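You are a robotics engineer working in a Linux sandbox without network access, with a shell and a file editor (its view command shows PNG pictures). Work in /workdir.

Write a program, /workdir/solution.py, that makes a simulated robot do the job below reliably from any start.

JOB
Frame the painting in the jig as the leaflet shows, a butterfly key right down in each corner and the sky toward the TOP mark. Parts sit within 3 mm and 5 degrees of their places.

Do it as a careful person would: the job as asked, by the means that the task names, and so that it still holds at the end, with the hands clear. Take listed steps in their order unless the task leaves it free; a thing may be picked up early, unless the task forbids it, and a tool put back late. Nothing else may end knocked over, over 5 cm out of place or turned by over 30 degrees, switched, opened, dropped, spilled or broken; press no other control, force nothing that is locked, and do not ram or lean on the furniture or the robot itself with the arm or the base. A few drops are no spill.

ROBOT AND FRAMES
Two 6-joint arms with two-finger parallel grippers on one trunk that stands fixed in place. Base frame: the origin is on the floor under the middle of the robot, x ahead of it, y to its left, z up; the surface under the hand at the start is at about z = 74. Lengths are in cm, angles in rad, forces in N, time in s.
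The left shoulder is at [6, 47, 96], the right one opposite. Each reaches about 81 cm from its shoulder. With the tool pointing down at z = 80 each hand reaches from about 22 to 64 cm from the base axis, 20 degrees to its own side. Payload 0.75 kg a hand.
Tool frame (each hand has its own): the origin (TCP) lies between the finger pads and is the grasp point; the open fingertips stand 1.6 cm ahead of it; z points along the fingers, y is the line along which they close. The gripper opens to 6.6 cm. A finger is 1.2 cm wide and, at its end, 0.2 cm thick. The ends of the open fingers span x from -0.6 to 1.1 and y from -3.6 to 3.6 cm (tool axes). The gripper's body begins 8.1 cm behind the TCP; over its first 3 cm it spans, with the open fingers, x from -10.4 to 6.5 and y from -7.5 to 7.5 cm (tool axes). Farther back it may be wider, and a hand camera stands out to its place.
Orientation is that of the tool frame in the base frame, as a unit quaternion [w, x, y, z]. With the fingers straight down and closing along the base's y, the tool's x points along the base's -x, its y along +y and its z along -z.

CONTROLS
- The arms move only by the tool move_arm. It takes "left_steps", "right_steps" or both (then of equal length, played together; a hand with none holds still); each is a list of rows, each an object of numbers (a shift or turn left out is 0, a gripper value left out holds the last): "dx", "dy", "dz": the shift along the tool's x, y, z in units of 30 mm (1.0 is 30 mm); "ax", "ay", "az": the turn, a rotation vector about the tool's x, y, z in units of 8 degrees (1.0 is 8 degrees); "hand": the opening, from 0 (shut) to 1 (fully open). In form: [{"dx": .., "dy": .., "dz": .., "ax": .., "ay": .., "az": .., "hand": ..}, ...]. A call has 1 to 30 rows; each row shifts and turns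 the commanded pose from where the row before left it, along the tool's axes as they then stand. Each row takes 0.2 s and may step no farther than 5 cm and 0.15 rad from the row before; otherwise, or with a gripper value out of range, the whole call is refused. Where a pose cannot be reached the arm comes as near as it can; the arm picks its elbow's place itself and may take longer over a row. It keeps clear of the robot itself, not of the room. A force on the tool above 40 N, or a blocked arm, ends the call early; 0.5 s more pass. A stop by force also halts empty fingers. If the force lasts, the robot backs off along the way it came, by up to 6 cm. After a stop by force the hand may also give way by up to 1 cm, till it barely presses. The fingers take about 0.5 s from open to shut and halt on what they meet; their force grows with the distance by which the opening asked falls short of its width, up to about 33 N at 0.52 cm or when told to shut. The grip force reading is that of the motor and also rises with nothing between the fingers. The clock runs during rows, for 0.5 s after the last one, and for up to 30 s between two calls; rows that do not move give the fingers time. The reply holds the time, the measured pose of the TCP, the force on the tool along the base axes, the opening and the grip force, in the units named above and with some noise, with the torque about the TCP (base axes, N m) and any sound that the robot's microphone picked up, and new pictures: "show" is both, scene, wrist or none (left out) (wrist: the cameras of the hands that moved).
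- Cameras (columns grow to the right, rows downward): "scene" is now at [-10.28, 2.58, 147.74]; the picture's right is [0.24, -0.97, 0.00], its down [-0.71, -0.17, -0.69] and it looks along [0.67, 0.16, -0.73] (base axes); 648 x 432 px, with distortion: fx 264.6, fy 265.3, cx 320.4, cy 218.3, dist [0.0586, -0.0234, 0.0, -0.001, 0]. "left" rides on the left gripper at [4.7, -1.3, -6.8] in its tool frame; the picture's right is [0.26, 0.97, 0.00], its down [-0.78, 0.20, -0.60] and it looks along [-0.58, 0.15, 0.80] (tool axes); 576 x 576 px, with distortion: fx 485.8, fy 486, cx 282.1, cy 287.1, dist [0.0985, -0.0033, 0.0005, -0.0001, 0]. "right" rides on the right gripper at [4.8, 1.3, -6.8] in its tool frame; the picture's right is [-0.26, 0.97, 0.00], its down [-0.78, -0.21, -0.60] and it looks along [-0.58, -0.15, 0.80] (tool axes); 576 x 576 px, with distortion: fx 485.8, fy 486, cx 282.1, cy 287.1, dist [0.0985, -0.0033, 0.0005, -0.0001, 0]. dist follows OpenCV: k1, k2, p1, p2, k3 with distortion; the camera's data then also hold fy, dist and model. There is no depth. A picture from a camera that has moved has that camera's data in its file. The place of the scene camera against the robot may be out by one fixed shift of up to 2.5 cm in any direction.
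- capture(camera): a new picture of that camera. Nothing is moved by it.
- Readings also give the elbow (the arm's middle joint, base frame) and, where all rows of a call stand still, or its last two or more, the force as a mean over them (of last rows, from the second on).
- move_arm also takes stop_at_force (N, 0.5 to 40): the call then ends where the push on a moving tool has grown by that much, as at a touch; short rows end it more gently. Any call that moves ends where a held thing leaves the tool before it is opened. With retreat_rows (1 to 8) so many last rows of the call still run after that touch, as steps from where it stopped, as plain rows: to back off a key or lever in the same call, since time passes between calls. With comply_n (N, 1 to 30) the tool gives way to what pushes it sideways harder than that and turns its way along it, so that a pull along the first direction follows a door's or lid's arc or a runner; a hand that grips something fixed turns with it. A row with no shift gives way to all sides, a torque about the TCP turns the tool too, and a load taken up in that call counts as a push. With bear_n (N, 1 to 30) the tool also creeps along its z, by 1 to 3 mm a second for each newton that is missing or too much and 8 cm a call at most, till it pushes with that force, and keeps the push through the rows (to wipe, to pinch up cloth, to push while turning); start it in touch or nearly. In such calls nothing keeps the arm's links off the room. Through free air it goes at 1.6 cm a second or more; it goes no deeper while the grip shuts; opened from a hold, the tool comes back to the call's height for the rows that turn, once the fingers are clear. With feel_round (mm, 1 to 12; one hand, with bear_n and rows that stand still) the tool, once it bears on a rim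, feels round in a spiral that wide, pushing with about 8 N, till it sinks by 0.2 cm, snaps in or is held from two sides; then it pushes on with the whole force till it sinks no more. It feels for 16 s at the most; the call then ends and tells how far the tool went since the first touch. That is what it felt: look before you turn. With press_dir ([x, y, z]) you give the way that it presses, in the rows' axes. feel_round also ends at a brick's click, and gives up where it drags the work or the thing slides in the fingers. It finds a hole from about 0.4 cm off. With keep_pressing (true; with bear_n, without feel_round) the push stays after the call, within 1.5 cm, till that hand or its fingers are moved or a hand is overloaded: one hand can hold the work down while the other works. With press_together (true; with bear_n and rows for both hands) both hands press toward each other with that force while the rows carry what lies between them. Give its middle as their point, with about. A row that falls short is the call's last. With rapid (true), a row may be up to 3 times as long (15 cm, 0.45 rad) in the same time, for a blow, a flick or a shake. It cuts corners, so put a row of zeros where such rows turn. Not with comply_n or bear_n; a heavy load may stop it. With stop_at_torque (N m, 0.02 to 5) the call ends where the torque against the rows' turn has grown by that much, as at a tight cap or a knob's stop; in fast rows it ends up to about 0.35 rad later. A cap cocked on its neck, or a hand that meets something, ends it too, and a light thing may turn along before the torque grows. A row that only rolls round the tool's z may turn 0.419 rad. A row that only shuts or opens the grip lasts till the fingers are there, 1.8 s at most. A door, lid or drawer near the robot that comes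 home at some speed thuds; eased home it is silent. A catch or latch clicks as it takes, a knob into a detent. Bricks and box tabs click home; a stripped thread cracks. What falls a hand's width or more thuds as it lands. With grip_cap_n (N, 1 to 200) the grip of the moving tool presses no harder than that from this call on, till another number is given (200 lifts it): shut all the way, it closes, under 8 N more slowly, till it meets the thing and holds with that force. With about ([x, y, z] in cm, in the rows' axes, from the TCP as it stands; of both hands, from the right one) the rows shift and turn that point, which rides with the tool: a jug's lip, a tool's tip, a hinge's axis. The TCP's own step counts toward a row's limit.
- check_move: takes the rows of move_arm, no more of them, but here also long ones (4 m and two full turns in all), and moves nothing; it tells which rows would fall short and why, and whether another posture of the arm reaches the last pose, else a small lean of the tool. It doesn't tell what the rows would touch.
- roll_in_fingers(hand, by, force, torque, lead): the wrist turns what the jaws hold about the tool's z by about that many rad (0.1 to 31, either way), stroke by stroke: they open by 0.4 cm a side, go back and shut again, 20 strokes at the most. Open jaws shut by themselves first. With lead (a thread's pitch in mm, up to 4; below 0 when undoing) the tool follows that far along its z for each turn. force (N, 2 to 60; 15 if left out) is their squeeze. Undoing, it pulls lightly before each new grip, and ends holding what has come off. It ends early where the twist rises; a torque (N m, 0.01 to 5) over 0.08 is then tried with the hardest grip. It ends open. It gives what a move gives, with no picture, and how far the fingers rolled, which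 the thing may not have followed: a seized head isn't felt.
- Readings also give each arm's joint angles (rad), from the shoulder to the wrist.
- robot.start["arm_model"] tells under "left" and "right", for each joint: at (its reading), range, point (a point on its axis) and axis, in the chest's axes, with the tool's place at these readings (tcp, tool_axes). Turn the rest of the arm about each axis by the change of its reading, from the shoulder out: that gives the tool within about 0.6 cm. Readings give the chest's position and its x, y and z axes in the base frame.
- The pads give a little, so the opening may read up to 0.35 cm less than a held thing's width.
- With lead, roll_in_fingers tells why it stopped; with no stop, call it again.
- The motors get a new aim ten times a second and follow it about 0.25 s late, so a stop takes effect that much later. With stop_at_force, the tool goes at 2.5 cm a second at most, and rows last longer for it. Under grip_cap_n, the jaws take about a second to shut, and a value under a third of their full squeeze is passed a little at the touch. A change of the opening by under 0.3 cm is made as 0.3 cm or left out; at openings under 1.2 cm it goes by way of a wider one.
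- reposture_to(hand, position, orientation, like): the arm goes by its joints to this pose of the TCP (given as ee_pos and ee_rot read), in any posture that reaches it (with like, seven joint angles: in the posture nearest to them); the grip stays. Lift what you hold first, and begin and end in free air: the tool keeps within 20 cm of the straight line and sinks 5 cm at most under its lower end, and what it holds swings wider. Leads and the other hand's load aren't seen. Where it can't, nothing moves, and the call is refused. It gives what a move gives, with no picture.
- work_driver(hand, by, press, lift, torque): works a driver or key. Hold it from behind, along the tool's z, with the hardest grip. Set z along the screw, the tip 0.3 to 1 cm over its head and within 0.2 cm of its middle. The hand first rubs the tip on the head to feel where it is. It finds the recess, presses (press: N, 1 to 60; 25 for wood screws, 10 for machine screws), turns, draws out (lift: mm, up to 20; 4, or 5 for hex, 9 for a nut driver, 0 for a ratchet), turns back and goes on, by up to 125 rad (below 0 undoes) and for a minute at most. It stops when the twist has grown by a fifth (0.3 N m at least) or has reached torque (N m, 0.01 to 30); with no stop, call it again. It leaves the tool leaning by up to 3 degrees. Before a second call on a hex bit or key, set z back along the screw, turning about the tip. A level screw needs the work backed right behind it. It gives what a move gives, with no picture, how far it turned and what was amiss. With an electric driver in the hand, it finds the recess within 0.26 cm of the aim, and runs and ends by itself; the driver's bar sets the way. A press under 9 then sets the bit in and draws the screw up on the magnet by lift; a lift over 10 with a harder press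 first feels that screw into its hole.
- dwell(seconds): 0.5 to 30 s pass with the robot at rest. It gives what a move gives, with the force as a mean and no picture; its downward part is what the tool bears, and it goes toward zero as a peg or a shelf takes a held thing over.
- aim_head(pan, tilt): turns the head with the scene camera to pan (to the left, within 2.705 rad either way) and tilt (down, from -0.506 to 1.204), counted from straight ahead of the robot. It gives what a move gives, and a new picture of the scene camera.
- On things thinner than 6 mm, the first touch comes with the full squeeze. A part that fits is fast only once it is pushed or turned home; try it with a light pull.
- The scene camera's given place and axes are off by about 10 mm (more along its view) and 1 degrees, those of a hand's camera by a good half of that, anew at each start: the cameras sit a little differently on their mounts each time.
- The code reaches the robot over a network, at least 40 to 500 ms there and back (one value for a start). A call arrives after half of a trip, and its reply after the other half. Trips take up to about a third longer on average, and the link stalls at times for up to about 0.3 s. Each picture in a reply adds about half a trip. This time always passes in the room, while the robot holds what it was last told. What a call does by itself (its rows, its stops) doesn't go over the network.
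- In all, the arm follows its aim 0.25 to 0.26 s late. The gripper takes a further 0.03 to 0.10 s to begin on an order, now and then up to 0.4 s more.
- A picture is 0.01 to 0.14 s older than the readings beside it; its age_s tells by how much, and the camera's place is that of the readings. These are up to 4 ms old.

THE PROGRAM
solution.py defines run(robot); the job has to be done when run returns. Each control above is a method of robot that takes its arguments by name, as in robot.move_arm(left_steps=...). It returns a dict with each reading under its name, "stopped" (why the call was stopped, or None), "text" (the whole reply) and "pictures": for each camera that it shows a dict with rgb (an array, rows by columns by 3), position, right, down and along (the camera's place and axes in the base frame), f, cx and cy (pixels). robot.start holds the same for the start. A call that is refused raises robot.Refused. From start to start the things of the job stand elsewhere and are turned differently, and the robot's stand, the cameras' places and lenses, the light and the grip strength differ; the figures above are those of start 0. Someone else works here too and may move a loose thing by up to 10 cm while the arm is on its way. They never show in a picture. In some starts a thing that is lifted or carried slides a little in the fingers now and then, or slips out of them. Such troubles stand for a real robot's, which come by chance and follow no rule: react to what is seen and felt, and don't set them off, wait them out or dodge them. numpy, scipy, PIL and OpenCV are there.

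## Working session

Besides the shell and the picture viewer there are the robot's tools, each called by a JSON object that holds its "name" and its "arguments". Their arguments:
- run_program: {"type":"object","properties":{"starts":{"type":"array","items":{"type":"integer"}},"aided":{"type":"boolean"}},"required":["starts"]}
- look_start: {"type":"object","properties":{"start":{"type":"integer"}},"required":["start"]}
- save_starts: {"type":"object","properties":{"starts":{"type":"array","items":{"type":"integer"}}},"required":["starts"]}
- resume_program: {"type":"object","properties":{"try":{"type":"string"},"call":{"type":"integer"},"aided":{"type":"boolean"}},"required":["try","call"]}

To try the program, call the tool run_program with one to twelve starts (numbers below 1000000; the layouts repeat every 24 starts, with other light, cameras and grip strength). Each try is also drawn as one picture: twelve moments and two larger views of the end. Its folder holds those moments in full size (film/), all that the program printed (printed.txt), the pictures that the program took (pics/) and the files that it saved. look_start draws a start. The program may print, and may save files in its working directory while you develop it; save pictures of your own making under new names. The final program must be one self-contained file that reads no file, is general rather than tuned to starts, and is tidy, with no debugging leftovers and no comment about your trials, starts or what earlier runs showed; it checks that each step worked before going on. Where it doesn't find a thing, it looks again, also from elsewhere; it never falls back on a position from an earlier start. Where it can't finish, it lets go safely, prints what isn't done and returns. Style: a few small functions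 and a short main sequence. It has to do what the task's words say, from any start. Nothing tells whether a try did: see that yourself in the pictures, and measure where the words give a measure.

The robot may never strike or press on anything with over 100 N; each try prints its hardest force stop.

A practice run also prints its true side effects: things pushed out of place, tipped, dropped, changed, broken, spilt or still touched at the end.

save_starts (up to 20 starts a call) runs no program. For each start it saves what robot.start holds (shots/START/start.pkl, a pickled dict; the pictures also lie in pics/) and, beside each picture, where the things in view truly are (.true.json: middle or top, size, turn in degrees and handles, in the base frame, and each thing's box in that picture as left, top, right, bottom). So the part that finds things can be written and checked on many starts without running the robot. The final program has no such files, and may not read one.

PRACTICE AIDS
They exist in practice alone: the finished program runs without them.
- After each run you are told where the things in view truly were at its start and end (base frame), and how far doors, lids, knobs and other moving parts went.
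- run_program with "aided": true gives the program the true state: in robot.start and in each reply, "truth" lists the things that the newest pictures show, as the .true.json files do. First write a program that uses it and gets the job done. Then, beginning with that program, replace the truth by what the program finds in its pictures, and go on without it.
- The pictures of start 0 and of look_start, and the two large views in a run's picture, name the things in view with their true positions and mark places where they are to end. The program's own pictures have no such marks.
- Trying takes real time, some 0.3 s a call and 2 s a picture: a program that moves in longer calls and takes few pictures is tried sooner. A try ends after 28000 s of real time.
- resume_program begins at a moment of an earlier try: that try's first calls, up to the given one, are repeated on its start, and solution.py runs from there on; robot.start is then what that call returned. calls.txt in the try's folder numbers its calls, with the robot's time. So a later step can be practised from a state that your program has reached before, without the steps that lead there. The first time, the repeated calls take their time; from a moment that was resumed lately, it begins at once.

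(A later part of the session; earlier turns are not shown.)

```bash
cd /workdir; cat src/c_vision.py
```

```text
# ---------------------------------------------------------------- matching shapes to pictures

Fit = namedtuple("Fit", "motion score count weight")
BINS = 8


class Picture:
    """A picture with its camera's pose (x right, y down, z ahead) and lens."""

    def __init__(self, data):
        self.rgb = np.asarray(data["rgb"])
        self.pose = shift(*data["position"])
        self.pose[:3, :3] = Rotation.from_matrix(
            np.array([data["right"], data["down"], data["along"]]).T).as_matrix()
        self.focal = np.array([data["f"], data.get("fy", data["f"])])
        self.middle = np.array([data["cx"], data["cy"]])
        self.dist = np.array(data.get("dist", np.zeros(5)), float)
        self.size = np.array(self.rgb.shape[1::-1])
        self.smooth = cv2.GaussianBlur(self.rgb.astype(np.float32), (0, 0), 0.8)
        self.tone = cv2.GaussianBlur(16 * np.sqrt(self.rgb.astype(np.float32)), (0, 0), 0.8)
        self.anchored = False  # whether the jig in it has told the camera's pose
        self.blank([])

    def blank(self, bodies):
        """Leave out the pixels that show these bodies."""
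        self.clear, self.maps = ~self.silhouette(bodies, 5), {}

    def project(self, points):
        local = (np.asarray(points, float) - self.pose[:3, 3]) @ self.pose[:3, :3]
        x, y = np.moveaxis(local[..., :2] / np.maximum(local[..., 2:], 0.2), -1, 0)
        k1, k2, p1, p2, k3 = self.dist
        r = np.minimum(x * x + y * y, 2.5)
        gain = 1 + r * (k1 + r * (k2 + r * k3))
        bent = [x * gain + 2 * p1 * x * y + p2 * (r + 2 * x * x),
                y * gain + 2 * p2 * x * y + p1 * (r + 2 * y * y)]
        return np.stack(bent, -1) * self.focal + self.middle

    def on_plane(self, pixels, z):
        """Where the rays of these pixels meet the level plane at height z."""
        flat = (np.reshape(pixels, (-1, 1, 2)) - self.middle) / self.focal
        rays = np.c_[cv2.undistortPoints(flat, np.eye(3), self.dist)[:, 0], np.ones(len(flat))]
        rays = rays @ self.pose[:3, :3].T
        return self.pose[:3, 3] + rays * (z - self.pose[2, 3]) / np.minimum(rays[:, 2:], -1e-3)

    def shows(self, pixels, border=4, mask=True):
        inside = ((pixels >= border) & (pixels < self.size - border)).all(-1)
        u, v = np.moveaxis(np.clip(pixels, 0, self.size - 1).round().astype(int), -1, 0)
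        return inside & (self.clear & mask)[v, u]

    def silhouette(self, bodies, grow=0):
        mask = np.zeros(self.rgb.shape[:2], np.uint8)
        for body in bodies:
            for solid in body.shape.solids:
                pixels = np.clip(self.project(carry(body.pose, solid)), -4000, 4000)
                cv2.fillConvexPoly(mask, cv2.convexHull(pixels.round().astype(np.int32)), 1)
        return cv2.dilate(mask, np.ones((2 * grow + 1,) * 2, np.uint8)) > 0

    def edge_map(self, scale):
        """Edge strength (0 to 1) for each direction of the normal, in cells of `scale` pixels."""
        if scale not in self.maps and scale == 1:
            gx, gy = (cv2.Sobel(self.tone, cv2.CV_32F, *d, scale=0.25) for d in ((1, 0), (0, 1)))
            xx, xy, yy = (cv2.GaussianBlur((a * b).sum(2), (0, 0), 0.8)
                          for a, b in ((gx, gx), (gx, gy), (gy, gy)))
            double = np.arange(BINS, dtype=np.float32)[:, None, None] * (2 * np.pi / BINS)
            ridge = np.hypot(xx - yy, 2 * xy) + 1e-6
            facing = np.maximum((np.cos(double) * (xx - yy) + np.sin(double) * 2 * xy) / ridge, 0)
            self.maps[1] = facing ** 2 * (self.clear * ridge / (ridge + 250)).astype(np.float32)
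        elif scale not in self.maps:
            self.maps[scale] = np.array([
                cv2.GaussianBlur(cv2.dilate(layer, np.ones((scale, scale), np.uint8))
                                 [scale // 2::scale, scale // 2::scale], (0, 0), 0.7)
                for layer in self.edge_map(1)])
        return self.maps[scale]


class Outline:
    """The edge points of some bodies that one picture can show, evenly spread over it."""

    def __init__(self, picture, bodies, screens, motion):
        self.picture = picture
        bodies = [Body(b.shape, motion @ b.pose) for b in bodies]
        points = np.concatenate([carry(b.pose, b.shape.points) for b in bodies])
        tangents = np.concatenate([b.shape.tangents @ b.pose[:3, :3].T for b in bodies])
        pixels = picture.project(points)
        run = picture.project(points + 0.01 * tangents) - pixels
        length = norm(run, axis=1) + 1e-9
        keep = (np.diff(np.cumsum(length * 10) // 4, prepend=0) > 0) & picture.shows(pixels)
        for body in bodies + list(screens):
            back = inv(body.pose)
            keep[keep] = ~body.shape.hides(carry(back, picture.pose[:3, 3]), carry(back, points[keep]))
        self.points = carry(inv(motion), points[keep])
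        self.normals = (run / length[:, None])[keep] @ np.array([[0, -1], [1, 0]])

    def linearise(self, motion, modes):
        """Pixels after the motion, and how each mode (a twist) moves them."""
        points = carry(motion, self.points)
        pixels = self.picture.project(points)
        moved = points[:, None] + 1e-3 * (modes[:, :3] + np.cross(modes[:, 3:], points[:, None]))
        return pixels, (self.picture.project(moved) - pixels[:, None]) * 1e3

    def edges(self, pixels, window):
        """Offset along each normal to the best edge within the window, and its strength."""
        steps = np.arange(-window - 1, window + 1.01, 0.5)
        side = self.normals @ np.array([[0, 1], [-1, 0]])
        grid = pixels[:, None] + steps[:, None] * self.normals[:, None]
        profile = sum(cv2.remap(self.picture.tone, (grid + k * side[:, None]).astype(np.float32), None,
                                cv2.INTER_LINEAR) for k in (-2, -1, 0, 1, 2)) / 5
        slope = norm(profile[:, 2:] - profile[:, :-2], axis=2)
        before, here, after = slope[:, :-2], slope[:, 1:-1], slope[:, 2:]
        steps = steps[2:-2]
        peak = (here >= before) & (here >= after) & self.picture.shows(grid[:, 2:-2], 1)
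        strength = peak * here ** 2 / (here ** 2 + 25)
        best = np.arange(len(pixels)), (strength * here ** 0.3 * np.exp(-(steps / window) ** 2)).argmax(1)
        bend = np.minimum(before[best] - 2 * here[best] + after[best], -1e-6)
        return steps[best[1]] + np.clip(0.25 * (before[best] - after[best]) / bend, -0.3, 0.3), strength[best]


def coarse_guesses(outlines, modes, centre, spread):
    """The few most promising mixes of the modes round `centre`, by a search from coarse to fine."""
    parts = []
    motion = screw_of(centre, modes, outlines)
    for outline in outlines:
        few = slice(None, None, 1 + len(outline.points) * len(outlines) // 260)
        pixels, moves = outline.linearise(motion, modes)
        normals = outline.normals[few]
        bins = np.round(np.arctan2(normals[:, 1], normals[:, 0]) * BINS / np.pi).astype(int) % BINS
        parts.append((outline.picture, pixels[few], moves[few], normals, bins))
    across = np.concatenate([np.einsum("nkd,nd->nk", p[2], p[3]) for p in parts])
    firmness = across.T @ across / len(across)

    def scatter(shape, pixels):
        """Random mixes that move the edges by about so many pixels, and no more than the modes allow."""
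        root = np.linalg.cholesky(inv(np.eye(len(modes)) + firmness / pixels ** 2))
        return RANDOM.normal(size=(*shape, len(modes))) @ root.T

    def merit(mixes, scale):
        total = 0
        for picture, pixels, moves, _, bins in parts:
            layers = picture.edge_map(scale)
            cells = ((pixels + np.tensordot(mixes - centre, moves, (1, 1)) + 0.5) / scale).astype(int)
            u, v = np.moveaxis(np.clip(cells, 0, np.array(layers.shape[:0:-1]) - 1), -1, 0)
            total = total + (layers[bins, v, u] * ((u == cells[..., 0]) & (v == cells[..., 1]))).sum(1)
        return total / len(across) - 0.003 * (mixes ** 2).sum(1)

    reach = min(np.sqrt(np.trace(firmness)), 2 * spread)
    scales = [s for s in (8, 4, 2) if s < reach / 2.5] + [1]
    mixes = centre + 1.2 * scatter([int(np.clip(200 * reach, 400, 5000))], spread)
    mixes[0] = centre
    mixes = mixes[np.argsort(-merit(mixes, scales[0]))[:32]]
    for scale in np.repeat(scales, 3):
        tries = mixes[:, None] + scatter((len(mixes), 24), 0.6 * scale) * 0.8
        tries[:, 0] = mixes
        merits = merit(tries.reshape(-1, len(modes)), scale).reshape(len(mixes), -1)
        mixes = tries[np.arange(len(mixes)), merits.argmax(1)]
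        mixes = mixes[np.argsort(-merits.max(1))[:max(8, int(len(mixes) * 0.9))]]
    distinct = [mixes[0]]
    for mix in mixes:
        if min(np.std(across @ (mix - other)) for other in distinct) > 1.2:
            distinct.append(mix)
    return distinct[:3]


def polish(outlines, modes, mix, windows):
    """Robust least squares on the distances to the nearest edges."""
    for window in windows:
        motion = screw_of(mix, modes, outlines)
        slopes, offsets, strengths = [], [], []
        for outline in outlines:
            pixels, moves = outline.linearise(motion, np.eye(6))
            offset, strength = outline.edges(pixels, window)
            slopes.append(np.einsum("nkd,nd->nk", moves, outline.normals))
            offsets.append(offset)
            strengths.append(strength)
        slopes, offsets, strengths = map(np.concatenate, (slopes, offsets, strengths))
        across, step = slopes @ modes.T, np.zeros(len(mix))
        for _ in range(4):
            miss = offsets - across @ step
            weights = strengths / (1 + (miss / (0.3 * window)) ** 2) ** 2
            step = np.linalg.solve(across.T @ (across * weights[:, None]) + np.eye(len(mix)),
                                   across.T @ (weights * offsets) - mix)
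        mix = mix + step
    score = np.mean(strengths * np.exp(-(miss / 1.0) ** 2))
    return mix, score, slopes.T @ (slopes * weights[:, None])


def screw_of(mix, modes, outlines):
    twist = mix @ modes
    centre = np.concatenate([o.points for o in outlines]).mean(0)
    return screw(np.r_[twist[:3] + np.cross(twist[3:], centre), twist[3:]], centre)


def align(jobs, modes):
    """The rigid motion that lays bodies onto their edges in pictures.

    jobs: (picture, bodies to match, bodies that may hide them) for each picture.
    modes: twists of one standard deviation each, along which the motion is sought.
    """
    def outlines_after(motion):
        found = [Outline(*job, motion) for job in jobs]
        return [o for o in found if len(o.points) >= 8]

    best, best_merit = Fit(np.eye(4), 0.0, 0, np.zeros((6, 6))), -np.inf
    best_mix = np.zeros(len(modes))
    for spread in (1000, 10, 3):
        outlines = outlines_after(best.motion)
        if not outlines:
            break
        guesses = coarse_guesses(outlines, modes, best_mix, spread)
        guesses.append(polish(outlines, modes, guesses[0], (14, 12, 9, 6, 4) if spread > 3 else (5, 4))[0])
        for mix in guesses:
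            seen = outlines_after(screw_of(mix, modes, outlines))
            if seen:
                mix, score, weight = polish(seen, modes, mix, (3, 3, 2, 2, 1.5))
                if score - 0.003 * mix @ mix > best_merit:
                    best_merit, best_mix = score - 0.003 * mix @ mix, mix
                    best = Fit(screw_of(mix, modes, seen), score, sum(len(o.points) for o in seen), weight)
    return best
```

```bash
cd /workdir; cat src/d_kinematics.py src/e_finding.py src/f_arm.py
```

```text
# ---------------------------------------------------------------- kinematics

UPPER_ARM, UPPER_ARM_OFFSET, FOREARM, HAND = 30.0, 5.955, 30.0, 19.98
LOWEST = np.array([-3.03, -1.8, 0.33, -3.03, 0.15, -3.035])
HIGHEST = np.array([3.03, 1.215, 3.08, 3.03, 2.18, 3.035])
MASSES = ((1, 0.8, (2, 0, 20.6)), (2, 0.32, (0, 0, 10.5)), (3, 0.41, (0, 0, -4.9)),
          (4, 0.115, (0, 0, 4.7)), (5, 0.84, (-1, 0, 11)))


def links(sign, q):
    """Poses of the six joints and of the tool; sign is 1 for the left arm, -1 for the right."""
    q = np.moveaxis(q, -1, 0)
    steps = [shift(6, 47 * sign, 96) @ turn(2, -sign * q[0]), turn(1, q[1]),
             shift(UPPER_ARM_OFFSET, 0, UPPER_ARM) @ turn(1, q[2]),
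             shift(z=FOREARM) @ turn(2, -sign * q[3]), turn(1, q[4]),
             turn(2, -sign * q[5]), shift(z=HAND)]
    return list(itertools.accumulate(steps, np.matmul))


def forward(sign, q):
    return links(sign, q)[-1]


def jacobian(sign, q, point=np.zeros(3)):
    """Shift of a point of the tool and turn of the tool, in the base axes, for each joint's turn."""
    *joints, tool = links(sign, q)
    axes = np.array([j[:3, 1] if i in (1, 2, 4) else -sign * j[:3, 2] for i, j in enumerate(joints)])
    levers = carry(tool, point) - np.array([j[:3, 3] for j in joints])
    return np.c_[np.cross(axes, levers), axes].T


def weight_torques(sign, q):
    """Torque of the arm's own weight on each joint, in N m."""
    *joints, tool = links(sign, q)
    torques = np.zeros(6)
    for link, mass, centre in MASSES:
        lift = jacobian(sign, q, carry(inv(tool) @ joints[link], centre))[2]
        torques[:link + 1] -= 0.0981 * mass * lift[:link + 1]
    return torques


def inverse(sign, tool):
    """Joint angles for a tool pose or a stack of them; not finite where it is out of reach."""
    wrist = tool[..., :3, 3] - HAND * tool[..., :3, 2] - [6, 47 * sign, 96]
    x, y, z = np.moveaxis(wrist, -1, 0)
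    upper, offset = np.hypot(UPPER_ARM, UPPER_ARM_OFFSET), np.arctan2(UPPER_ARM_OFFSET, UPPER_ARM)
    cosine = ((wrist ** 2).sum(-1) - upper ** 2 - FOREARM ** 2) / (2 * upper * FOREARM)
    bend = np.arccos(np.where(np.abs(cosine) <= 1, cosine, np.nan))
    lean = np.arctan2(np.hypot(x, y), z) - np.arctan2(FOREARM * np.sin(bend), upper + FOREARM * cosine)
    heading = np.arctan2(y, x)
    rest = turn(1, -lean - bend) @ turn(2, -heading) @ tool
    return np.stack([-sign * heading, lean - offset, bend + offset,
                     -sign * np.arctan2(rest[..., 1, 2], rest[..., 0, 2]),
                     np.arccos(np.clip(rest[..., 2, 2], -1, 1)),
                     -sign * np.arctan2(rest[..., 2, 1], -rest[..., 2, 0])], -1)


def within_limits(q, margin=0.0):
    return ((q >= LOWEST + margin) & (q <= HIGHEST - margin)).all(-1)


def pointing(heading, tilt):
    """Tool turned so that its camera looks toward `heading`, the fingers tilted that way."""
    return turn(2, heading) @ turn(1, np.pi - np.asarray(tilt))


# ---------------------------------------------------------------- finding things by their colours

# Colour as a multiple of the table's grey, and how far its log brightness and hue may stray.
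COLOURS = {"walnut": ((0.6, 0.465, 0.4), 0.7, 0.25), "wood": ((1.4, 1.28, 1.05), 0.3, 0.22),
           "barn": ((1.33, 0.6, 0.6), 0.5, 0.45), "spruce": ((0.52, 0.74, 0.56), 0.55, 0.24),
           "lawn": ((1.08, 1.2, 0.7), 0.4, 0.25), "sky": ((1.14, 1.28, 1.4), 0.3, 0.15)}
Kind = namedtuple("Kind", "name shape height cell turns patches")


def panel_kind(motif):
    return Kind(motif + " panel", PANEL, PANEL_HEIGHT, 0.4, 24, [
        (motif, 0.55, oblong(-3, 1.5, -1.8, 1.8)), ("lawn", 0.25, oblong(-5.7, -3.8, -2.7, 2.7)),
        ("sky", 0.2, oblong(3.8, 5.7, -2.7, 2.7))])


JIGS = Kind("jig", JIG, 0, 0.6, 48, [
    ("wood", 2.5, oblong(-11.1, 12.9, -11.1, 11.1)), ("wood", -1.9, oblong(-13.1, 14.9, -13.1, 13.1))])
RAILS = Kind("rail", RAIL, 1.3, 0.35, 36, [
    ("walnut", 1.8, [(-8.9, 0), (8.9, 0), (4.8, 4.1), (-4.8, 4.1)]),
    ("walnut", -1.5, [(-10.9, -0.9), (10.9, -0.9), (5.1, 5.0), (-5.1, 5.0)]),
    ("table", 0.5, oblong(-11, 11, -2.5, 6.5)), ("table", -0.3, oblong(-6, 6, 0.5, 3.5))])
KEYS = Kind("key", KEY, 1.3, 0.2, 1, [
    ("wood", 0.7, oblong(-0.4, 0.4, -0.4, 0.4)), ("wood", -1.2, oblong(-2.6, 2.6, -2.6, 2.6)),
    ("table", 0.7, oblong(-3, 3, -3, 3)), ("table", -0.7, oblong(-0.7, 0.7, -0.7, 0.7))])
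BARNS, SPRUCES = panel_kind("barn"), panel_kind("spruce")


def against_table(picture):
    """Log colour of each pixel over the table's, which is taken from the plain grey pixels round it."""
    colour = np.log(picture.smooth + 1)
    small = cv2.resize(colour, None, fx=0.25, fy=0.25, interpolation=cv2.INTER_AREA)
    light = small.mean(-1)
    pixels = np.stack(np.indices(light.shape)[::-1], -1) * 4 + 1.5
    x, y, _ = picture.on_plane(pixels, TABLE).T.reshape(3, *light.shape)
    plain = (small.std(-1) < 0.085) & (light > np.log(70)) & (norm(np.gradient(light), axis=0) < 0.035)
    plain &= picture.shows(pixels, 0) & (np.abs(x - 50) < 25) & (np.abs(y - 5) < 50)
    grey = np.median(small[plain], axis=0) if plain.sum() > 30 else np.full(3, np.log(150), np.float32)
    small -= grey
    plain &= (np.abs(small.mean(-1)) < 0.25) & (small.std(-1) < 0.035)
    weight = cv2.GaussianBlur(plain.astype(np.float32), (0, 0), 7)[..., None] + 0.005
    drift = cv2.GaussianBlur(small * plain[..., None], (0, 0), 7) / weight
    return colour - grey - cv2.resize(drift, colour.shape[1::-1])


def likeness(colours, name):
    """How well (0 to 1) log colours against the table's match a named colour."""
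    def match(off, brightness, hue):
        light = off.mean(-1)
        miss = (light / brightness) ** 2 + ((off - light[..., None]) ** 2).sum(-1) / hue ** 2
        return (1 / (1 + miss ** 2)).astype(np.float32)

    table = match(colours, np.where(colours.mean(-1) > 0, 0.14, 0.7), 0.1)
    if name == "table":
        return table
    ratio, brightness, hue = COLOURS[name]
    return (1 - table) * match(colours - np.log(ratio), brightness, hue)


def spot(picture, kind, area, extent, known=(), floor=TABLE, most=6):
    """Likely poses of a kind of thing in an area (x0, x1, y0, y1), as (score, pose), best first.

    What lies outside the table's extent, or behind known bodies, counts neither way.
    """
    half = int(max(norm(outline, axis=1).max() for *_, outline in kind.patches) / kind.cell) + 1
    xs, ys = (np.arange(low - half * kind.cell, high + half * kind.cell, kind.cell)
              for low, high in (area[:2], area[2:]))
    grid = np.stack(np.broadcast_arrays(xs[None], ys[:, None], floor + kind.height), -1)
    pixels = picture.project(grid)
    valid = (picture.shows(pixels, 1, ~picture.silhouette(known, 1)) & lookup(extent, grid)).astype(np.float32)
    colours = cv2.remap(against_table(picture), pixels.astype(np.float32), None, cv2.INTER_LINEAR)
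    maps = {colour: valid * likeness(colours, colour) for colour, *_ in kind.patches}
    yaws = np.arange(kind.turns) * 2 * np.pi / kind.turns
    scores = np.zeros((kind.turns, len(ys) - 2 * half, len(xs) - 2 * half), np.float32)
    for i, yaw in enumerate(yaws):
        for n, (colour, weight, outline) in enumerate(kind.patches):
            corners = carry(turn(2, yaw), level(outline, 0))[:, :2] / kind.cell + half
            patch = cv2.fillConvexPoly(np.zeros((2 * half + 1,) * 2, np.float32),
                                       (corners * 16).round().astype(np.int32), 1, shift=4)
            seen, total = (cv2.matchTemplate(m, patch / patch.sum(), cv2.TM_CCORR)
                           for m in (valid, maps[colour]))
            scores[i] += weight * total / np.maximum(seen, 0.6) - (n == 0) * (seen < 0.4)
    found, best = [], scores.max(0)
    for _ in range(most):
        v, u = np.unravel_index(best.argmax(), best.shape)
        pose = planar(xs[u + half], ys[v + half], floor, yaws[scores[:, v, u].argmax()])
        found.append((best[v, u], pose))
        best[kind.shape.gap(carry(inv(pose), grid[half:-half, half:-half])) < 1.8] = -9
    return found


# ---------------------------------------------------------------- the arms

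OPEN = 6.6
DROOP = np.array([0, 2.3, 2.7, 8, 7, 0]) * 1e-3       # rad that a joint gives for each N m of weight
STICK = np.array([3.5, 13, 9, 3.8, 3.3, 6.3]) * 1e-3  # rad by which friction holds a joint back
BRISK = np.array([3, 9, 9, 4, 7, 4]) * 1e-3           # rad for each cm at which a joint turns steadily
RUN_UP = 2.5
STIFFNESS = np.array([100, 245, 250, 48, 110, 20])    # N m for each rad
USUAL_WEIGHT = np.array([0, 8.5, 4, 0, 0, 0])
# What the readings miss, by its usual size: each joint's zero, its give under weight, the shoulder's
# place, the tool's place on the wrist, and a part for each joint that passes with the posture.
ZERO, GIVE, SHOULDER, WRIST, PASSING = slice(6), slice(6, 12), slice(12, 15), slice(15, 21), slice(21, 27)
ERRORS = np.r_[np.full(6, 1.6 * DEG), np.array([0, 0.15, 0.4, 1, 1, 0]) * DEG, 2.5, 2.5, 0.3,
               np.full(3, 0.15), np.full(3, 0.3 * DEG), np.array([0.08, 0.08, 0.1, 0.2, 0.2, 0.2]) * DEG]


class Trouble(Exception):
    """A step did not work out."""


class Arm:
    """One arm with its camera. It learns from pictures where its tool truly is."""

    def __init__(self, robot, side):
        self.robot, self.side, self.sign = robot, side, 1 if side == "left" else -1
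        self.error, self.doubt = np.zeros(len(ERRORS)), np.diag(ERRORS ** 2)
        reply = robot.dwell(seconds=0.5)
        self.q = self.angles(reply)
        self.read(reply)
        self.aim = self.q - DROOP * weight_torques(self.sign, self.q)
        self.heading = np.zeros(6)
        self.mount = self.given_mount = inv(forward(self.sign, self.q)) @ self.capture().pose
        self.held = self.grip = self.taken = None

    def angles(self, reply):
        """The joint readings, which are coarse, refined by the reading of the tool's pose."""
        q, pose = np.delete(reply[self.side + "_joint angles"], 2), shift(*reply[self.side + "_ee_pos"])
        pose[:3, :3] = Rotation.from_quat(np.roll(reply[self.side + "_ee_rot"], -1)).as_matrix()
        weights = np.repeat([0.06, 1], 3)
        slopes = jacobian(self.sign, q) * weights[:, None]
        return q + np.linalg.solve(slopes.T @ slopes + np.eye(6),
                                   slopes.T @ (weights * between(forward(self.sign, q), pose)))

    def read(self, reply):
        self.track(self.angles(reply))
        self.gap = reply[self.side + "_finger_gap"]

    def track(self, q):
        keep = np.ones(len(ERRORS))
        keep[PASSING] = np.exp(-norm(q - self.q) / 0.4 - 0.03)
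        self.error = self.error * keep
        self.doubt = self.doubt * np.outer(keep, keep) + np.diag((1 - keep ** 2) * ERRORS ** 2)
        self.q = q

    # ---- where the tool truly is

    def tool(self, q=None, error=None):
        q, e = self.q if q is None else q, self.error if error is None else error
        q = q + e[ZERO] + e[PASSING] + e[GIVE] * (weight_torques(self.sign, q) - USUAL_WEIGHT)
        return shift(*e[SHOULDER]) @ forward(self.sign, q) @ screw(e[WRIST])

    def rough_tools(self, q):
        e = self.error
        return shift(*e[SHOULDER]) @ forward(self.sign, q + e[ZERO]) @ screw(e[WRIST])

    def rough_joints(self, tools):
        e = self.error
        return inverse(self.sign, shift(*-e[SHOULDER]) @ tools @ inv(screw(e[WRIST]))) - e[ZERO]

    def joints(self, tool):
        """The readings at which the tool truly has a pose."""
        q = self.rough_joints(tool) - self.error[PASSING]
        if np.isfinite(q).all():
            q = q - self.error[GIVE] * (weight_torques(self.sign, q) - USUAL_WEIGHT)
        if not within_limits(q):
            raise Trouble(f"the {self.side} hand cannot reach there")
        return q

    def sensitivity(self):
        """The tool's twist about the base origin for each of the errors."""
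        tool = self.tool()
        steps = [twist_of(tool, self.tool(error=self.error + 1e-5 * e)) for e in np.eye(len(ERRORS))]
        return np.array(steps).T * 1e5

    def modes(self):
        """Twists by which the tool may be off."""
        slopes, floor = self.sensitivity(), wobble(self.tool(), 0.05, 0.2 * DEG)
        return np.linalg.cholesky(2 * slopes @ self.doubt @ slopes.T + floor.T @ floor).T

    def learn(self, picture, fit, loose=STILL):
        """Take in a fit to this hand's picture. Along the loose modes the things may be off, not the hand."""
        weight = fit.weight / (1 + fit.count / 25)
        pull = loose @ weight
        weight = weight - pull.T @ np.linalg.solve(pull @ loose.T + np.eye(len(loose)), pull)
        slopes, tool = self.sensitivity(), self.tool()
        gain = self.doubt @ slopes.T @ np.linalg.solve(
            np.eye(6) + weight @ slopes @ self.doubt @ slopes.T, weight)
        self.error = self.error + gain @ twist_of(tool, inv(fit.motion) @ tool)
        self.doubt = self.doubt - gain @ slopes @ self.doubt
        self.doubt = (self.doubt + self.doubt.T) / 2
        picture.pose = self.camera()

    # ---- moving

    def send(self, aims, gap=None):
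        """Command these joint angles, one a row."""
        poses = forward(self.sign, np.array([self.aim, *aims]))
        rows = []
        for step in inv(poses[:-1]) @ poses[1:]:
            values = np.r_[step[:3, 3] / 3, Rotation.from_matrix(step[:3, :3]).as_rotvec() / (8 * DEG)]
            rows.append(dict(zip(("dx", "dy", "dz", "ax", "ay", "az"), values.tolist())))
        if gap is not None:
            rows[0]["hand"] = float(np.clip(gap / OPEN, 0, 1))
        for first in range(0, len(rows), 30):
            try:
                reply = self.robot.move_arm(**{self.side + "_steps": rows[first:first + 30]}, show="none")
            except self.robot.Refused as refusal:
                raise Trouble(f"a move was refused: {refusal}") from None
            self.read(reply)
            self.aim = aims[first:first + 30][-1]
            if reply["stopped"] or "short by" in reply["text"]:
                self.regain()
                raise Trouble(f"the {self.side} arm was stopped: {reply['stopped'] or 'out of reach'}")

    def regain(self):
        """Make the commanded pose known again, where the arm stands."""
        self.aim, self.heading = self.q - DROOP * weight_torques(self.sign, self.q), np.zeros(6)
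        pose = forward(self.sign, self.aim)
        try:
            self.read(self.robot.reposture_to(
                hand=self.side, position=pose[:3, 3].tolist(), like=np.insert(self.aim, 2, 0).tolist(),
                orientation=np.roll(Rotation.from_matrix(pose[:3, :3]).as_quat(), 1).tolist()))
        except self.robot.Refused:
            pass

    def follow(self, waypoints, stride=4.0, gap=None):
        """Go through joint readings in rows of `stride` cm, leading each joint by its droop and friction."""
        aims, last = [self.aim], self.q
        for q in waypoints:
            self.heading = np.where(np.abs(q - last) > 0.002, np.sign(q - last), self.heading)
            lead = self.heading * STICK - DROOP * weight_torques(self.sign, q)
            aims += spaced(self.sign, aims[-1], last + lead, 4.0)
            aims += spaced(self.sign, aims[-1], q + lead, stride)
            last = q
        self.send(aims[1:] + aims[-1:], gap)

    def slide(self, tool, stride=1.0, gap=None):
        """Take the tool to a pose in a roughly straight line."""
        start = self.tool()
        twist = between(start, tool)
        count = 1 + int(norm(twist[:3]) / 2)
        self.follow([self.joints(screw(twist * (i + 1) / count, start[:3, 3]) @ start) for i in range(count)],
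                    stride, gap)

    def pushing(self, point, force):
        """How far to aim beyond a touch so that a point of the tool presses straight down."""
        return -0.01 * force * jacobian(self.sign, self.q, point)[2] / STIFFNESS

    def bear(self, point, force):
        """Press down with a point of the tool for a moment, and tell how low it got."""
        rest, push = self.aim, self.pushing(point, force)
        self.send([rest + share * push for share in (0.15, 0.3, 0.45, 0.6, 0.8, 1, 1, 1)])
        lowest = carry(self.tool(), point)[2]
        self.send([rest + share * push for share in (0.6, 0.2, 0, 0)])
        return lowest

    def feel_down(self):
        """Let the robot feel round for the hole under the held part."""
        self.read(self.robot.move_arm(**{self.side + "_steps": [{}] * 3}, bear_n=12, feel_round=3,
                                      press_dir=(-self.tool()[2, :3]).tolist(), show="none"))
        self.regain()

    def fingers_to(self, gap):
        self.send([self.aim] * 4, gap)

    def capture(self):
        return Picture(self.robot.capture(camera=self.side)["pictures"][self.side])

    def look(self):
        """A picture from this hand."""
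        picture = self.capture()
        self.track(inverse(self.sign, picture.pose @ inv(self.given_mount)))
        picture.pose = self.camera()
        return picture

    def camera(self):
        return self.tool() @ self.mount

    def find_mount(self):
        """Measure how the camera sits on the gripper, from the fingers that it shows."""
        for gaps in ((3.5, OPEN), (2.5, 5, OPEN), (4.2, OPEN)):
            jobs = []
            for gap in gaps:
                self.fingers_to(gap)
                picture = self.look()
                picture.pose = self.mount
                jobs.append((picture, fingers(np.eye(4), self.gap), []))
            fit = align(jobs, wobble(self.mount, 0.55, 0.5 * DEG))
            if fit.score > 0.6:
                break
        self.mount = inv(fit.motion) @ self.mount


class Glide:
    """A straight run of the fingertips to a pose, during which every joint keeps turning its own way.

    Friction then holds each joint back by the same amount every time, and that amount is learnt and led.
    `goal` is a function that gives the tool's pose at the end, by the newest knowledge.
    """

    def __init__(self, arm, goal, way):
        q, spins = arm.joints(goal()), RANDOM.normal(size=(4000, 3)) * 0.5 * DEG
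        twists = np.c_[np.tile(way / norm(way), (len(spins), 1)), spins]
        rates = np.linalg.solve(jacobian(arm.sign, q, TIP), twists.T).T
        costs = 3 * (np.maximum(1 - np.abs(rates) / BRISK, 0) ** 2).sum(1) + norm(spins / DEG, axis=1) ** 2
        best = (costs + 9 * ~within_limits(q - 6 * rates, 0.03)).argmin()
        self.arm, self.goal, self.twist, self.ways = arm, goal, twists[best], np.sign(rates[best])
        self.lead, self.gain = self.ways * STICK, 1.0

    def pose(self, short):
        """The tool's pose so far short of the goal."""
        goal = self.goal()
        return screw(-self.twist * np.repeat([short, min(short, 4.5)], 3), carry(goal, TIP)) @ goal

    def aim_for(self, q):
        return q + self.lead - DROOP * weight_torques(self.arm.sign, q)

    def to(self, short, gap=None):
        """Stop so far short of the goal, after backing off for a run-up if there is no room for one."""
        arm, q = self.arm, self.arm.joints(self.pose(short))
        if ((q - arm.q) * self.ways / BRISK).min() < 0.3:
            back = arm.joints(self.pose(short + RUN_UP))
            arm.follow([back], 1.5)
        else:
            back = arm.q
        aims = spaced(arm.sign, arm.aim, self.aim_for(back), 4.0)
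        self.run(aims + spaced(arm.sign, aims[-1], self.aim_for(q), 0.7), gap)
        self.lead = self.lead + self.gain * (q - arm.q)
        self.gain = max(0.5, 0.85 * self.gain)

    def on(self, short, beyond=0.0, force=0.0):
        """Go on from a stop to the goal, or aim beyond it. With a force, press down on the way."""
        arm = self.arm
        end = self.pose(self.miss(short)[1] / self.twist[2] - beyond)
        step = arm.joints(end) - arm.joints(self.pose(short))
        if force:
            push = arm.pushing(TIP, force)
            self.run([arm.aim + way * step + share * push for way, share in (
                (0.2, 0), (0.4, 0), (0.45, 0.1), (0.45, 0.2), (0.45, 0.35), (0.45, 0.5), (0.45, 0.7),
                (0.45, 1), (0.45, 1), (0.45, 1), (0.7, 0.7), (1, 0.3), (1, 0))])
        else:
            self.run(spaced(arm.sign, arm.aim, arm.aim + step, 0.25))

    def run(self, aims, gap=None):
        self.arm.heading = self.ways
        self.arm.send(aims + aims[-1:] * 2, gap)

    def miss(self, short, points=TIP[None]):
        """How far, at worst, some points of the tool are beside where they should be, and how far above."""
        off = carry(self.arm.tool(), points) - carry(self.pose(short), points)
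        above = off[:, 2].mean()
        off -= above * self.twist[:3] / self.twist[2]
        return norm(off[:, :2], axis=1).max(), above


def twist_of(start, end):
    """The twist about the base origin that takes one pose to another near it."""
    step = between(start, end)
    return np.r_[step[:3] - np.cross(step[3:], start[:3, 3]), step[3:]]


def spaced(sign, start, end, stride):
    """Joint angles from start (left out) to end, close enough to each other for one row."""
    poses = forward(sign, start + np.outer(np.linspace(0, 1, 21), end - start))
    turns = Rotation.from_matrix(poses[:-1, :3, :3].transpose(0, 2, 1) @ poses[1:, :3, :3]).magnitude()
    count = 1 + int(20 * max(norm(np.diff(poses[:, :3, 3], axis=0), axis=1).max() / stride, turns.max() / 0.135))
    return list(start + np.outer(np.arange(1, count + 1) / count, end - start))
```

```bash
cd /workdir; cat src/g_maps.py src/h_bench.py
```

```text
# ---------------------------------------------------------------- maps of the bench

CELL = 0.25
CORNER = np.array([0.0, -70.0])
GRID = np.stack(np.meshgrid(np.arange(0, 100, CELL), np.arange(-70, 70, CELL)), -1)
WORKTOP = (20, 86, -54, 56)


def disc(radius):
    return cv2.getStructuringElement(cv2.MORPH_ELLIPSE, (2 * int(round(radius)) + 1,) * 2)


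def over_grid(picture, mask, z):
    """A mask of pixels, read at each point of the grid at some height."""
    pixels = picture.project(np.dstack([GRID, np.full(GRID.shape[:2], z)]))
    return cv2.remap(mask.astype(np.uint8), pixels.astype(np.float32), None, cv2.INTER_NEAREST)


def large_patches(mask, least):
    _, labels, stats, _ = cv2.connectedComponentsWithStats(mask.astype(np.uint8), connectivity=4)
    return np.isin(labels, 1 + np.flatnonzero(stats[1:, 4] > least))


def bare_table(picture):
    """Mask of the pixels of the scene picture that show the table, with the shaded gaps between slats."""
    colours = against_table(picture)
    grey = cv2.morphologyEx((likeness(colours, "table") > 0.62).astype(np.uint8), cv2.MORPH_OPEN, disc(1))
    timber = ((colours[..., 0] - colours[..., 2] > 0.35) & (colours[..., 0] > 0)).astype(np.uint8)
    return large_patches(grey | cv2.morphologyEx(timber, cv2.MORPH_BLACKHAT, disc(5)), 1000)


def table_extent(picture):
    bare = over_grid(picture, bare_table(picture), TABLE) * (GRID[..., 0] > 22)
    box = cv2.minAreaRect(cv2.findNonZero(large_patches(bare, 0.03 * bare.sum()).astype(np.uint8)))
    return cv2.fillConvexPoly(np.zeros_like(bare), cv2.boxPoints(box).round().astype(np.int32), 1) > 0


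def obstacle_heights(picture, extent, known):
    """Heights of whatever else stands on the table.

    A thing is taken to reach as high as the picture shows no table behind the line up from its foot.
    """
    other = (~bare_table(picture) & ~picture.silhouette(known, 4)).astype(np.uint8)
    other = large_patches(cv2.morphologyEx(other, cv2.MORPH_OPEN, disc(2)), 170)
    standing = cv2.erode(extent.astype(np.uint8), disc(2 / CELL))
    heights = np.zeros(extent.shape, np.float32)
    for z in np.arange(0, 28, 0.7):
        standing &= over_grid(picture, other, TABLE + z)
        heights += 0.7 * standing
    heights = cv2.morphologyEx(heights, cv2.MORPH_OPEN, disc(2))
    heights[GRID[..., 0] < 22] = 4
    heights[norm(np.abs(GRID) - [6, 47], axis=-1) < 13] = 22
    return TABLE + cv2.dilate(heights, disc(1 / CELL))


def lookup(table, points):
    u, v = np.moveaxis(np.nan_to_num((points[..., :2] - CORNER) / CELL).round().astype(int), -1, 0)
    return table[np.clip(v, 0, table.shape[0] - 1), np.clip(u, 0, table.shape[1] - 1)]


def raised(heights, bodies, margin):
    """A height map with some bodies added, each grown sideways by the margin."""
    layer = np.zeros_like(heights)
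    solids = [carry(body.pose, solid) for body in bodies for solid in body.shape.solids]
    for solid in sorted(solids, key=lambda s: s[:, 2].max()):
        corners = ((solid[:, :2] - CORNER) / CELL * 16).round().astype(np.int32)
        cv2.fillConvexPoly(layer, cv2.convexHull(corners), solid[:, 2].max(), shift=4)
    return np.maximum(heights, cv2.dilate(layer, disc(margin / CELL)))


# ---------------------------------------------------------------- the job and what is known of it

SEEN, GLIMPSED = 0.35, 1.5  # how far off a loose part may be when a hand camera, or only the head, has seen it

# Where a part goes, in the jig's frame; its offsets from there at the last look and when it is let go;
# the rails that it rests on.
Place = namedtuple("Place", "name kind pose way rails")


def rail_place(name, quarter):
    along_blocks, between_mitres = [(0, -0.02, 1.05), (0, -0.07, 0)], [(0, -0.36, 2.0), (0, 0.03, 0)]
    return Place(name, RAILS, turn(2, quarter * np.pi / 2) @ shift(y=-HALF),
                 along_blocks if quarter % 2 else between_mitres, ())


def key_place(name, angle, *rails):
    pose = turn(2, angle * DEG) @ planar(HALF * np.sqrt(2) - SOCKET_FROM_TIP, 0, SOCKET_FLOOR, np.pi / 2)
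    return Place(name, KEYS, pose, [(0, 0, 1.37), (0, 0, 0.5)], rails)


TOP, BOTTOM, LEFT, RIGHT = FRAME = (rail_place("top rail", 1), rail_place("bottom rail", 3),
                                    rail_place("left rail", 2), rail_place("right rail", 0))
PLACES = [*FRAME,
          key_place("top right key", -45, TOP, RIGHT), key_place("top left key", 45, TOP, LEFT),
          key_place("bottom right key", -135, BOTTOM, RIGHT), key_place("bottom left key", 135, BOTTOM, LEFT),
          Place("barn panel", BARNS, shift(0, 3, LEDGE_TOP), [(0, 0, 1.2), (0, 0, 0.1)], FRAME),
          Place("spruce panel", SPRUCES, shift(0, -3, LEDGE_TOP), [(0, -0.03, 1.2), (0, 0.02, 0.65)], FRAME)]


class Part:
    """A rail, key or panel. `doubt` is how far off its pose may be."""

    def __init__(self, kind, pose, doubt):
        self.kind, self.shape, self.pose, self.doubt = kind, kind.shape, pose, doubt

    def play(self, doubt, rise=0.0):
        """Twists by which it may lie elsewhere on its floor, or be lifted off it."""
        return wobble(self.pose, [doubt, doubt, rise], np.array([rise, rise, doubt]) * 0.6 / max(self.shape.radius, 2.5))


class Bench:
    """The arms, the jig, the parts and what else stands about."""

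    def __init__(self, robot):
        self.robot = robot
        self.arms = [Arm(robot, "left"), Arm(robot, "right")]
        self.jig, self.extent, self.head_fix = None, None, np.eye(4)
        self.obstacles = np.full(GRID.shape[:2], TABLE + 16, np.float32)
        self.loose, self.fitted, self.lost_at = [], {}, np.zeros(2)

    def fixed(self):
        return [self.jig, *self.fitted.values()] if self.jig else []

    def bodies(self, without=None):
        return [body for body in self.fixed() + self.loose if body is not without]

    def missing(self, kind):
        """How many parts of a kind are not accounted for."""
        known = [*self.fitted.values(), *(part for part in self.loose if part.doubt <= SEEN)]
        return sum(place.kind is kind for place in PLACES) - sum(part.kind is kind for part in known)

    def on_jig(self, part):
        """Whether any of a part lies over the jig's plate."""
        points = carry(inv(self.jig.pose) @ part.pose, part.shape.points) * [1, 1, 0] - [0, 0, PLATE / 2]
        return part.pose[2, 3] > TABLE + 0.3 and JIG.gap(points).min() < 0

    def lose(self, part):
        """Keep of a part only the hint where it last was."""
        self.lost_at = part.pose[:2, 3]
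        self.loose = [other for other in self.loose if other is not part]
        self.loose.append(Part(part.kind, flattened(part.pose, TABLE), GLIMPSED))

    def goal(self, place):
        """Where a part belongs, given how the jig and the rails under it lie."""
        frames = [self.fitted[rail.name].pose @ inv(rail.pose) for rail in place.rails] or [self.jig.pose]
        return flattened(np.mean(frames, axis=0) @ place.pose, self.jig.pose[2, 3] + place.pose[2, 3])

    def room(self, without=None):
        """Height maps with a tight, an easy and a wide margin round everything."""
        obstacles = self.obstacles.copy()
        for part in self.loose:
            if part.doubt <= SEEN:
                obstacles[raised(np.zeros_like(obstacles), [part], 1.3) > 0] = TABLE
        heights = raised(obstacles, self.bodies(without), 0)
        return [cv2.dilate(heights, disc(margin / CELL)) for margin in (0.25, 0.75, 2)]


def flattened(pose, z):
    return planar(pose[0, 3], pose[1, 3], z, yaw_of(pose))


def apart(a, b):
    return norm(a[:2, 3] - b[:2, 3])


# ---------------------------------------------------------------- looking with a hand

MATCH = 0.42  # least score of a true match


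def matches(fit, least=MATCH):
    return fit.score > least and fit.count >= 20


def in_sight(picture, body, border=4):
    """The share of a body that lies within a picture."""
    return picture.shows(picture.project(carry(body.pose, body.shape.points)), border).mean()


def in_hand(arm):
    if arm.held:
        arm.held.pose = arm.tool() @ arm.grip
    return [arm.held] if arm.held else []


def check_grip(arm, picture):
    """Measure how the held part sits in the fingers: about as it was taken, unless it has slid."""
    tool, best = arm.tool(), None
    job = picture, [Body(arm.held.shape, tool @ arm.taken)], fingers(tool, arm.gap)
    for play in (1, 4, 10):
        modes = wobble(tool @ shift(TIP[0], 0, 1.2), [0.1 * play, 0.06, 0.08 * play], np.array([1, 1.5 * play, 1]) * DEG)
        fit = align([job], modes)
        if matches(fit, best.score + 0.08 if best else MATCH):
            best, arm.grip = fit, inv(tool) @ fit.motion @ job[1][0].pose
            arm.taken = arm.grip if play > 1 else arm.taken
        if fit.score > 0.6:
            break


def check_hand(bench, arm, picture):
    """Measure where the hand is from the jig and what is in it, and then how the rails have shifted."""
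    def fit_alone(body, modes):
        fit = align([(picture, [body], bench.bodies(body) + in_hand(arm))], modes)
        return fit if matches(fit) and fit.count > 60 else None

    fit = align([(picture, bench.fixed(), bench.loose + in_hand(arm))], arm.modes())
    picture.anchored = matches(fit, 0.36) and fit.count >= 40
    if not picture.anchored:
        return
    rails = [part for part in bench.fitted.values() if part.kind is RAILS and in_sight(picture, part) > 0.15]
    arm.learn(picture, fit, wobble(arm.tool(), 0.15, 0.5 * DEG) if rails else STILL)
    for body, play in [(bench.jig, STILL)] * bool(rails) + [(rail, rail.play(0.12)) for rail in rails]:
        if fit := fit_alone(body, np.r_[arm.modes(), play]):
            arm.learn(picture, fit, play)
    for rail in rails:
        if fit := fit_alone(rail, rail.play(0.12)):
            rail.pose = fit.motion @ rail.pose


def stands_out(picture, body, others):
    """Whether a picture shows a body in a warmer colour than the table, and no timber round about it."""
    colours = against_table(picture)
    warmth, free = colours[..., 0] - colours[..., 2], picture.clear & ~picture.silhouette(others, 3)
    around = picture.silhouette([body], 12) & ~picture.silhouette([body], 5) & free
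    return (np.median(warmth[picture.silhouette([body]) & picture.clear]) > 0.03
            and (warmth[around] > 0.14).sum() <= 0.25 * around.sum())


def check_in_jig(bench, picture, part, doubt, rise):
    """Measure how a part lies in the jig, where it need not lie flat."""
    fit = align([(picture, [part], bench.bodies(part))], part.play(doubt, rise))
    found = picture.anchored and matches(fit, 0.53 if part.kind is KEYS else MATCH)
    if found:
        part.pose = fit.motion @ part.pose
    return found


def check_part(bench, arm, picture, part, starts=(np.eye(4),)):
    """Measure where a loose part lies, trying it in some ways. The table tells the hand's height too."""
    def attempt(start):
        guess = Part(part.kind, part.pose @ start, part.doubt)
        modes = np.r_[arm.modes(), guess.play(part.doubt)]
        return align([(picture, [guess], bench.bodies(part))], modes), guess

    if bench.on_jig(part):
        return check_in_jig(bench, picture, part, part.doubt, 0.1)
    fit, guess = max(map(attempt, starts), key=lambda pair: pair[0].score)
    if not matches(fit, 0.5 if part.kind is KEYS else MATCH):
        return False
    if part.kind is KEYS and part.doubt > SEEN and fit.score < 0.6 and not stands_out(
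            picture, Body(KEY, fit.motion @ guess.pose), bench.bodies(part)):
        return False
    seen = inv(picture.pose) @ fit.motion @ guess.pose
    arm.learn(picture, fit, guess.play(2 * part.doubt, 0.02))
    part.pose, part.doubt = flattened(picture.pose @ seen, TABLE), SEEN
    return True


def observe(bench, arm):
    """Take a picture with a hand and learn from it how that hand and its load stand."""
    picture = arm.look()
    if arm.held:
        check_grip(arm, picture)
    picture.blank(fingers(arm.tool(), arm.gap))
    check_hand(bench, arm, picture)
    in_hand(arm)
    return picture
```

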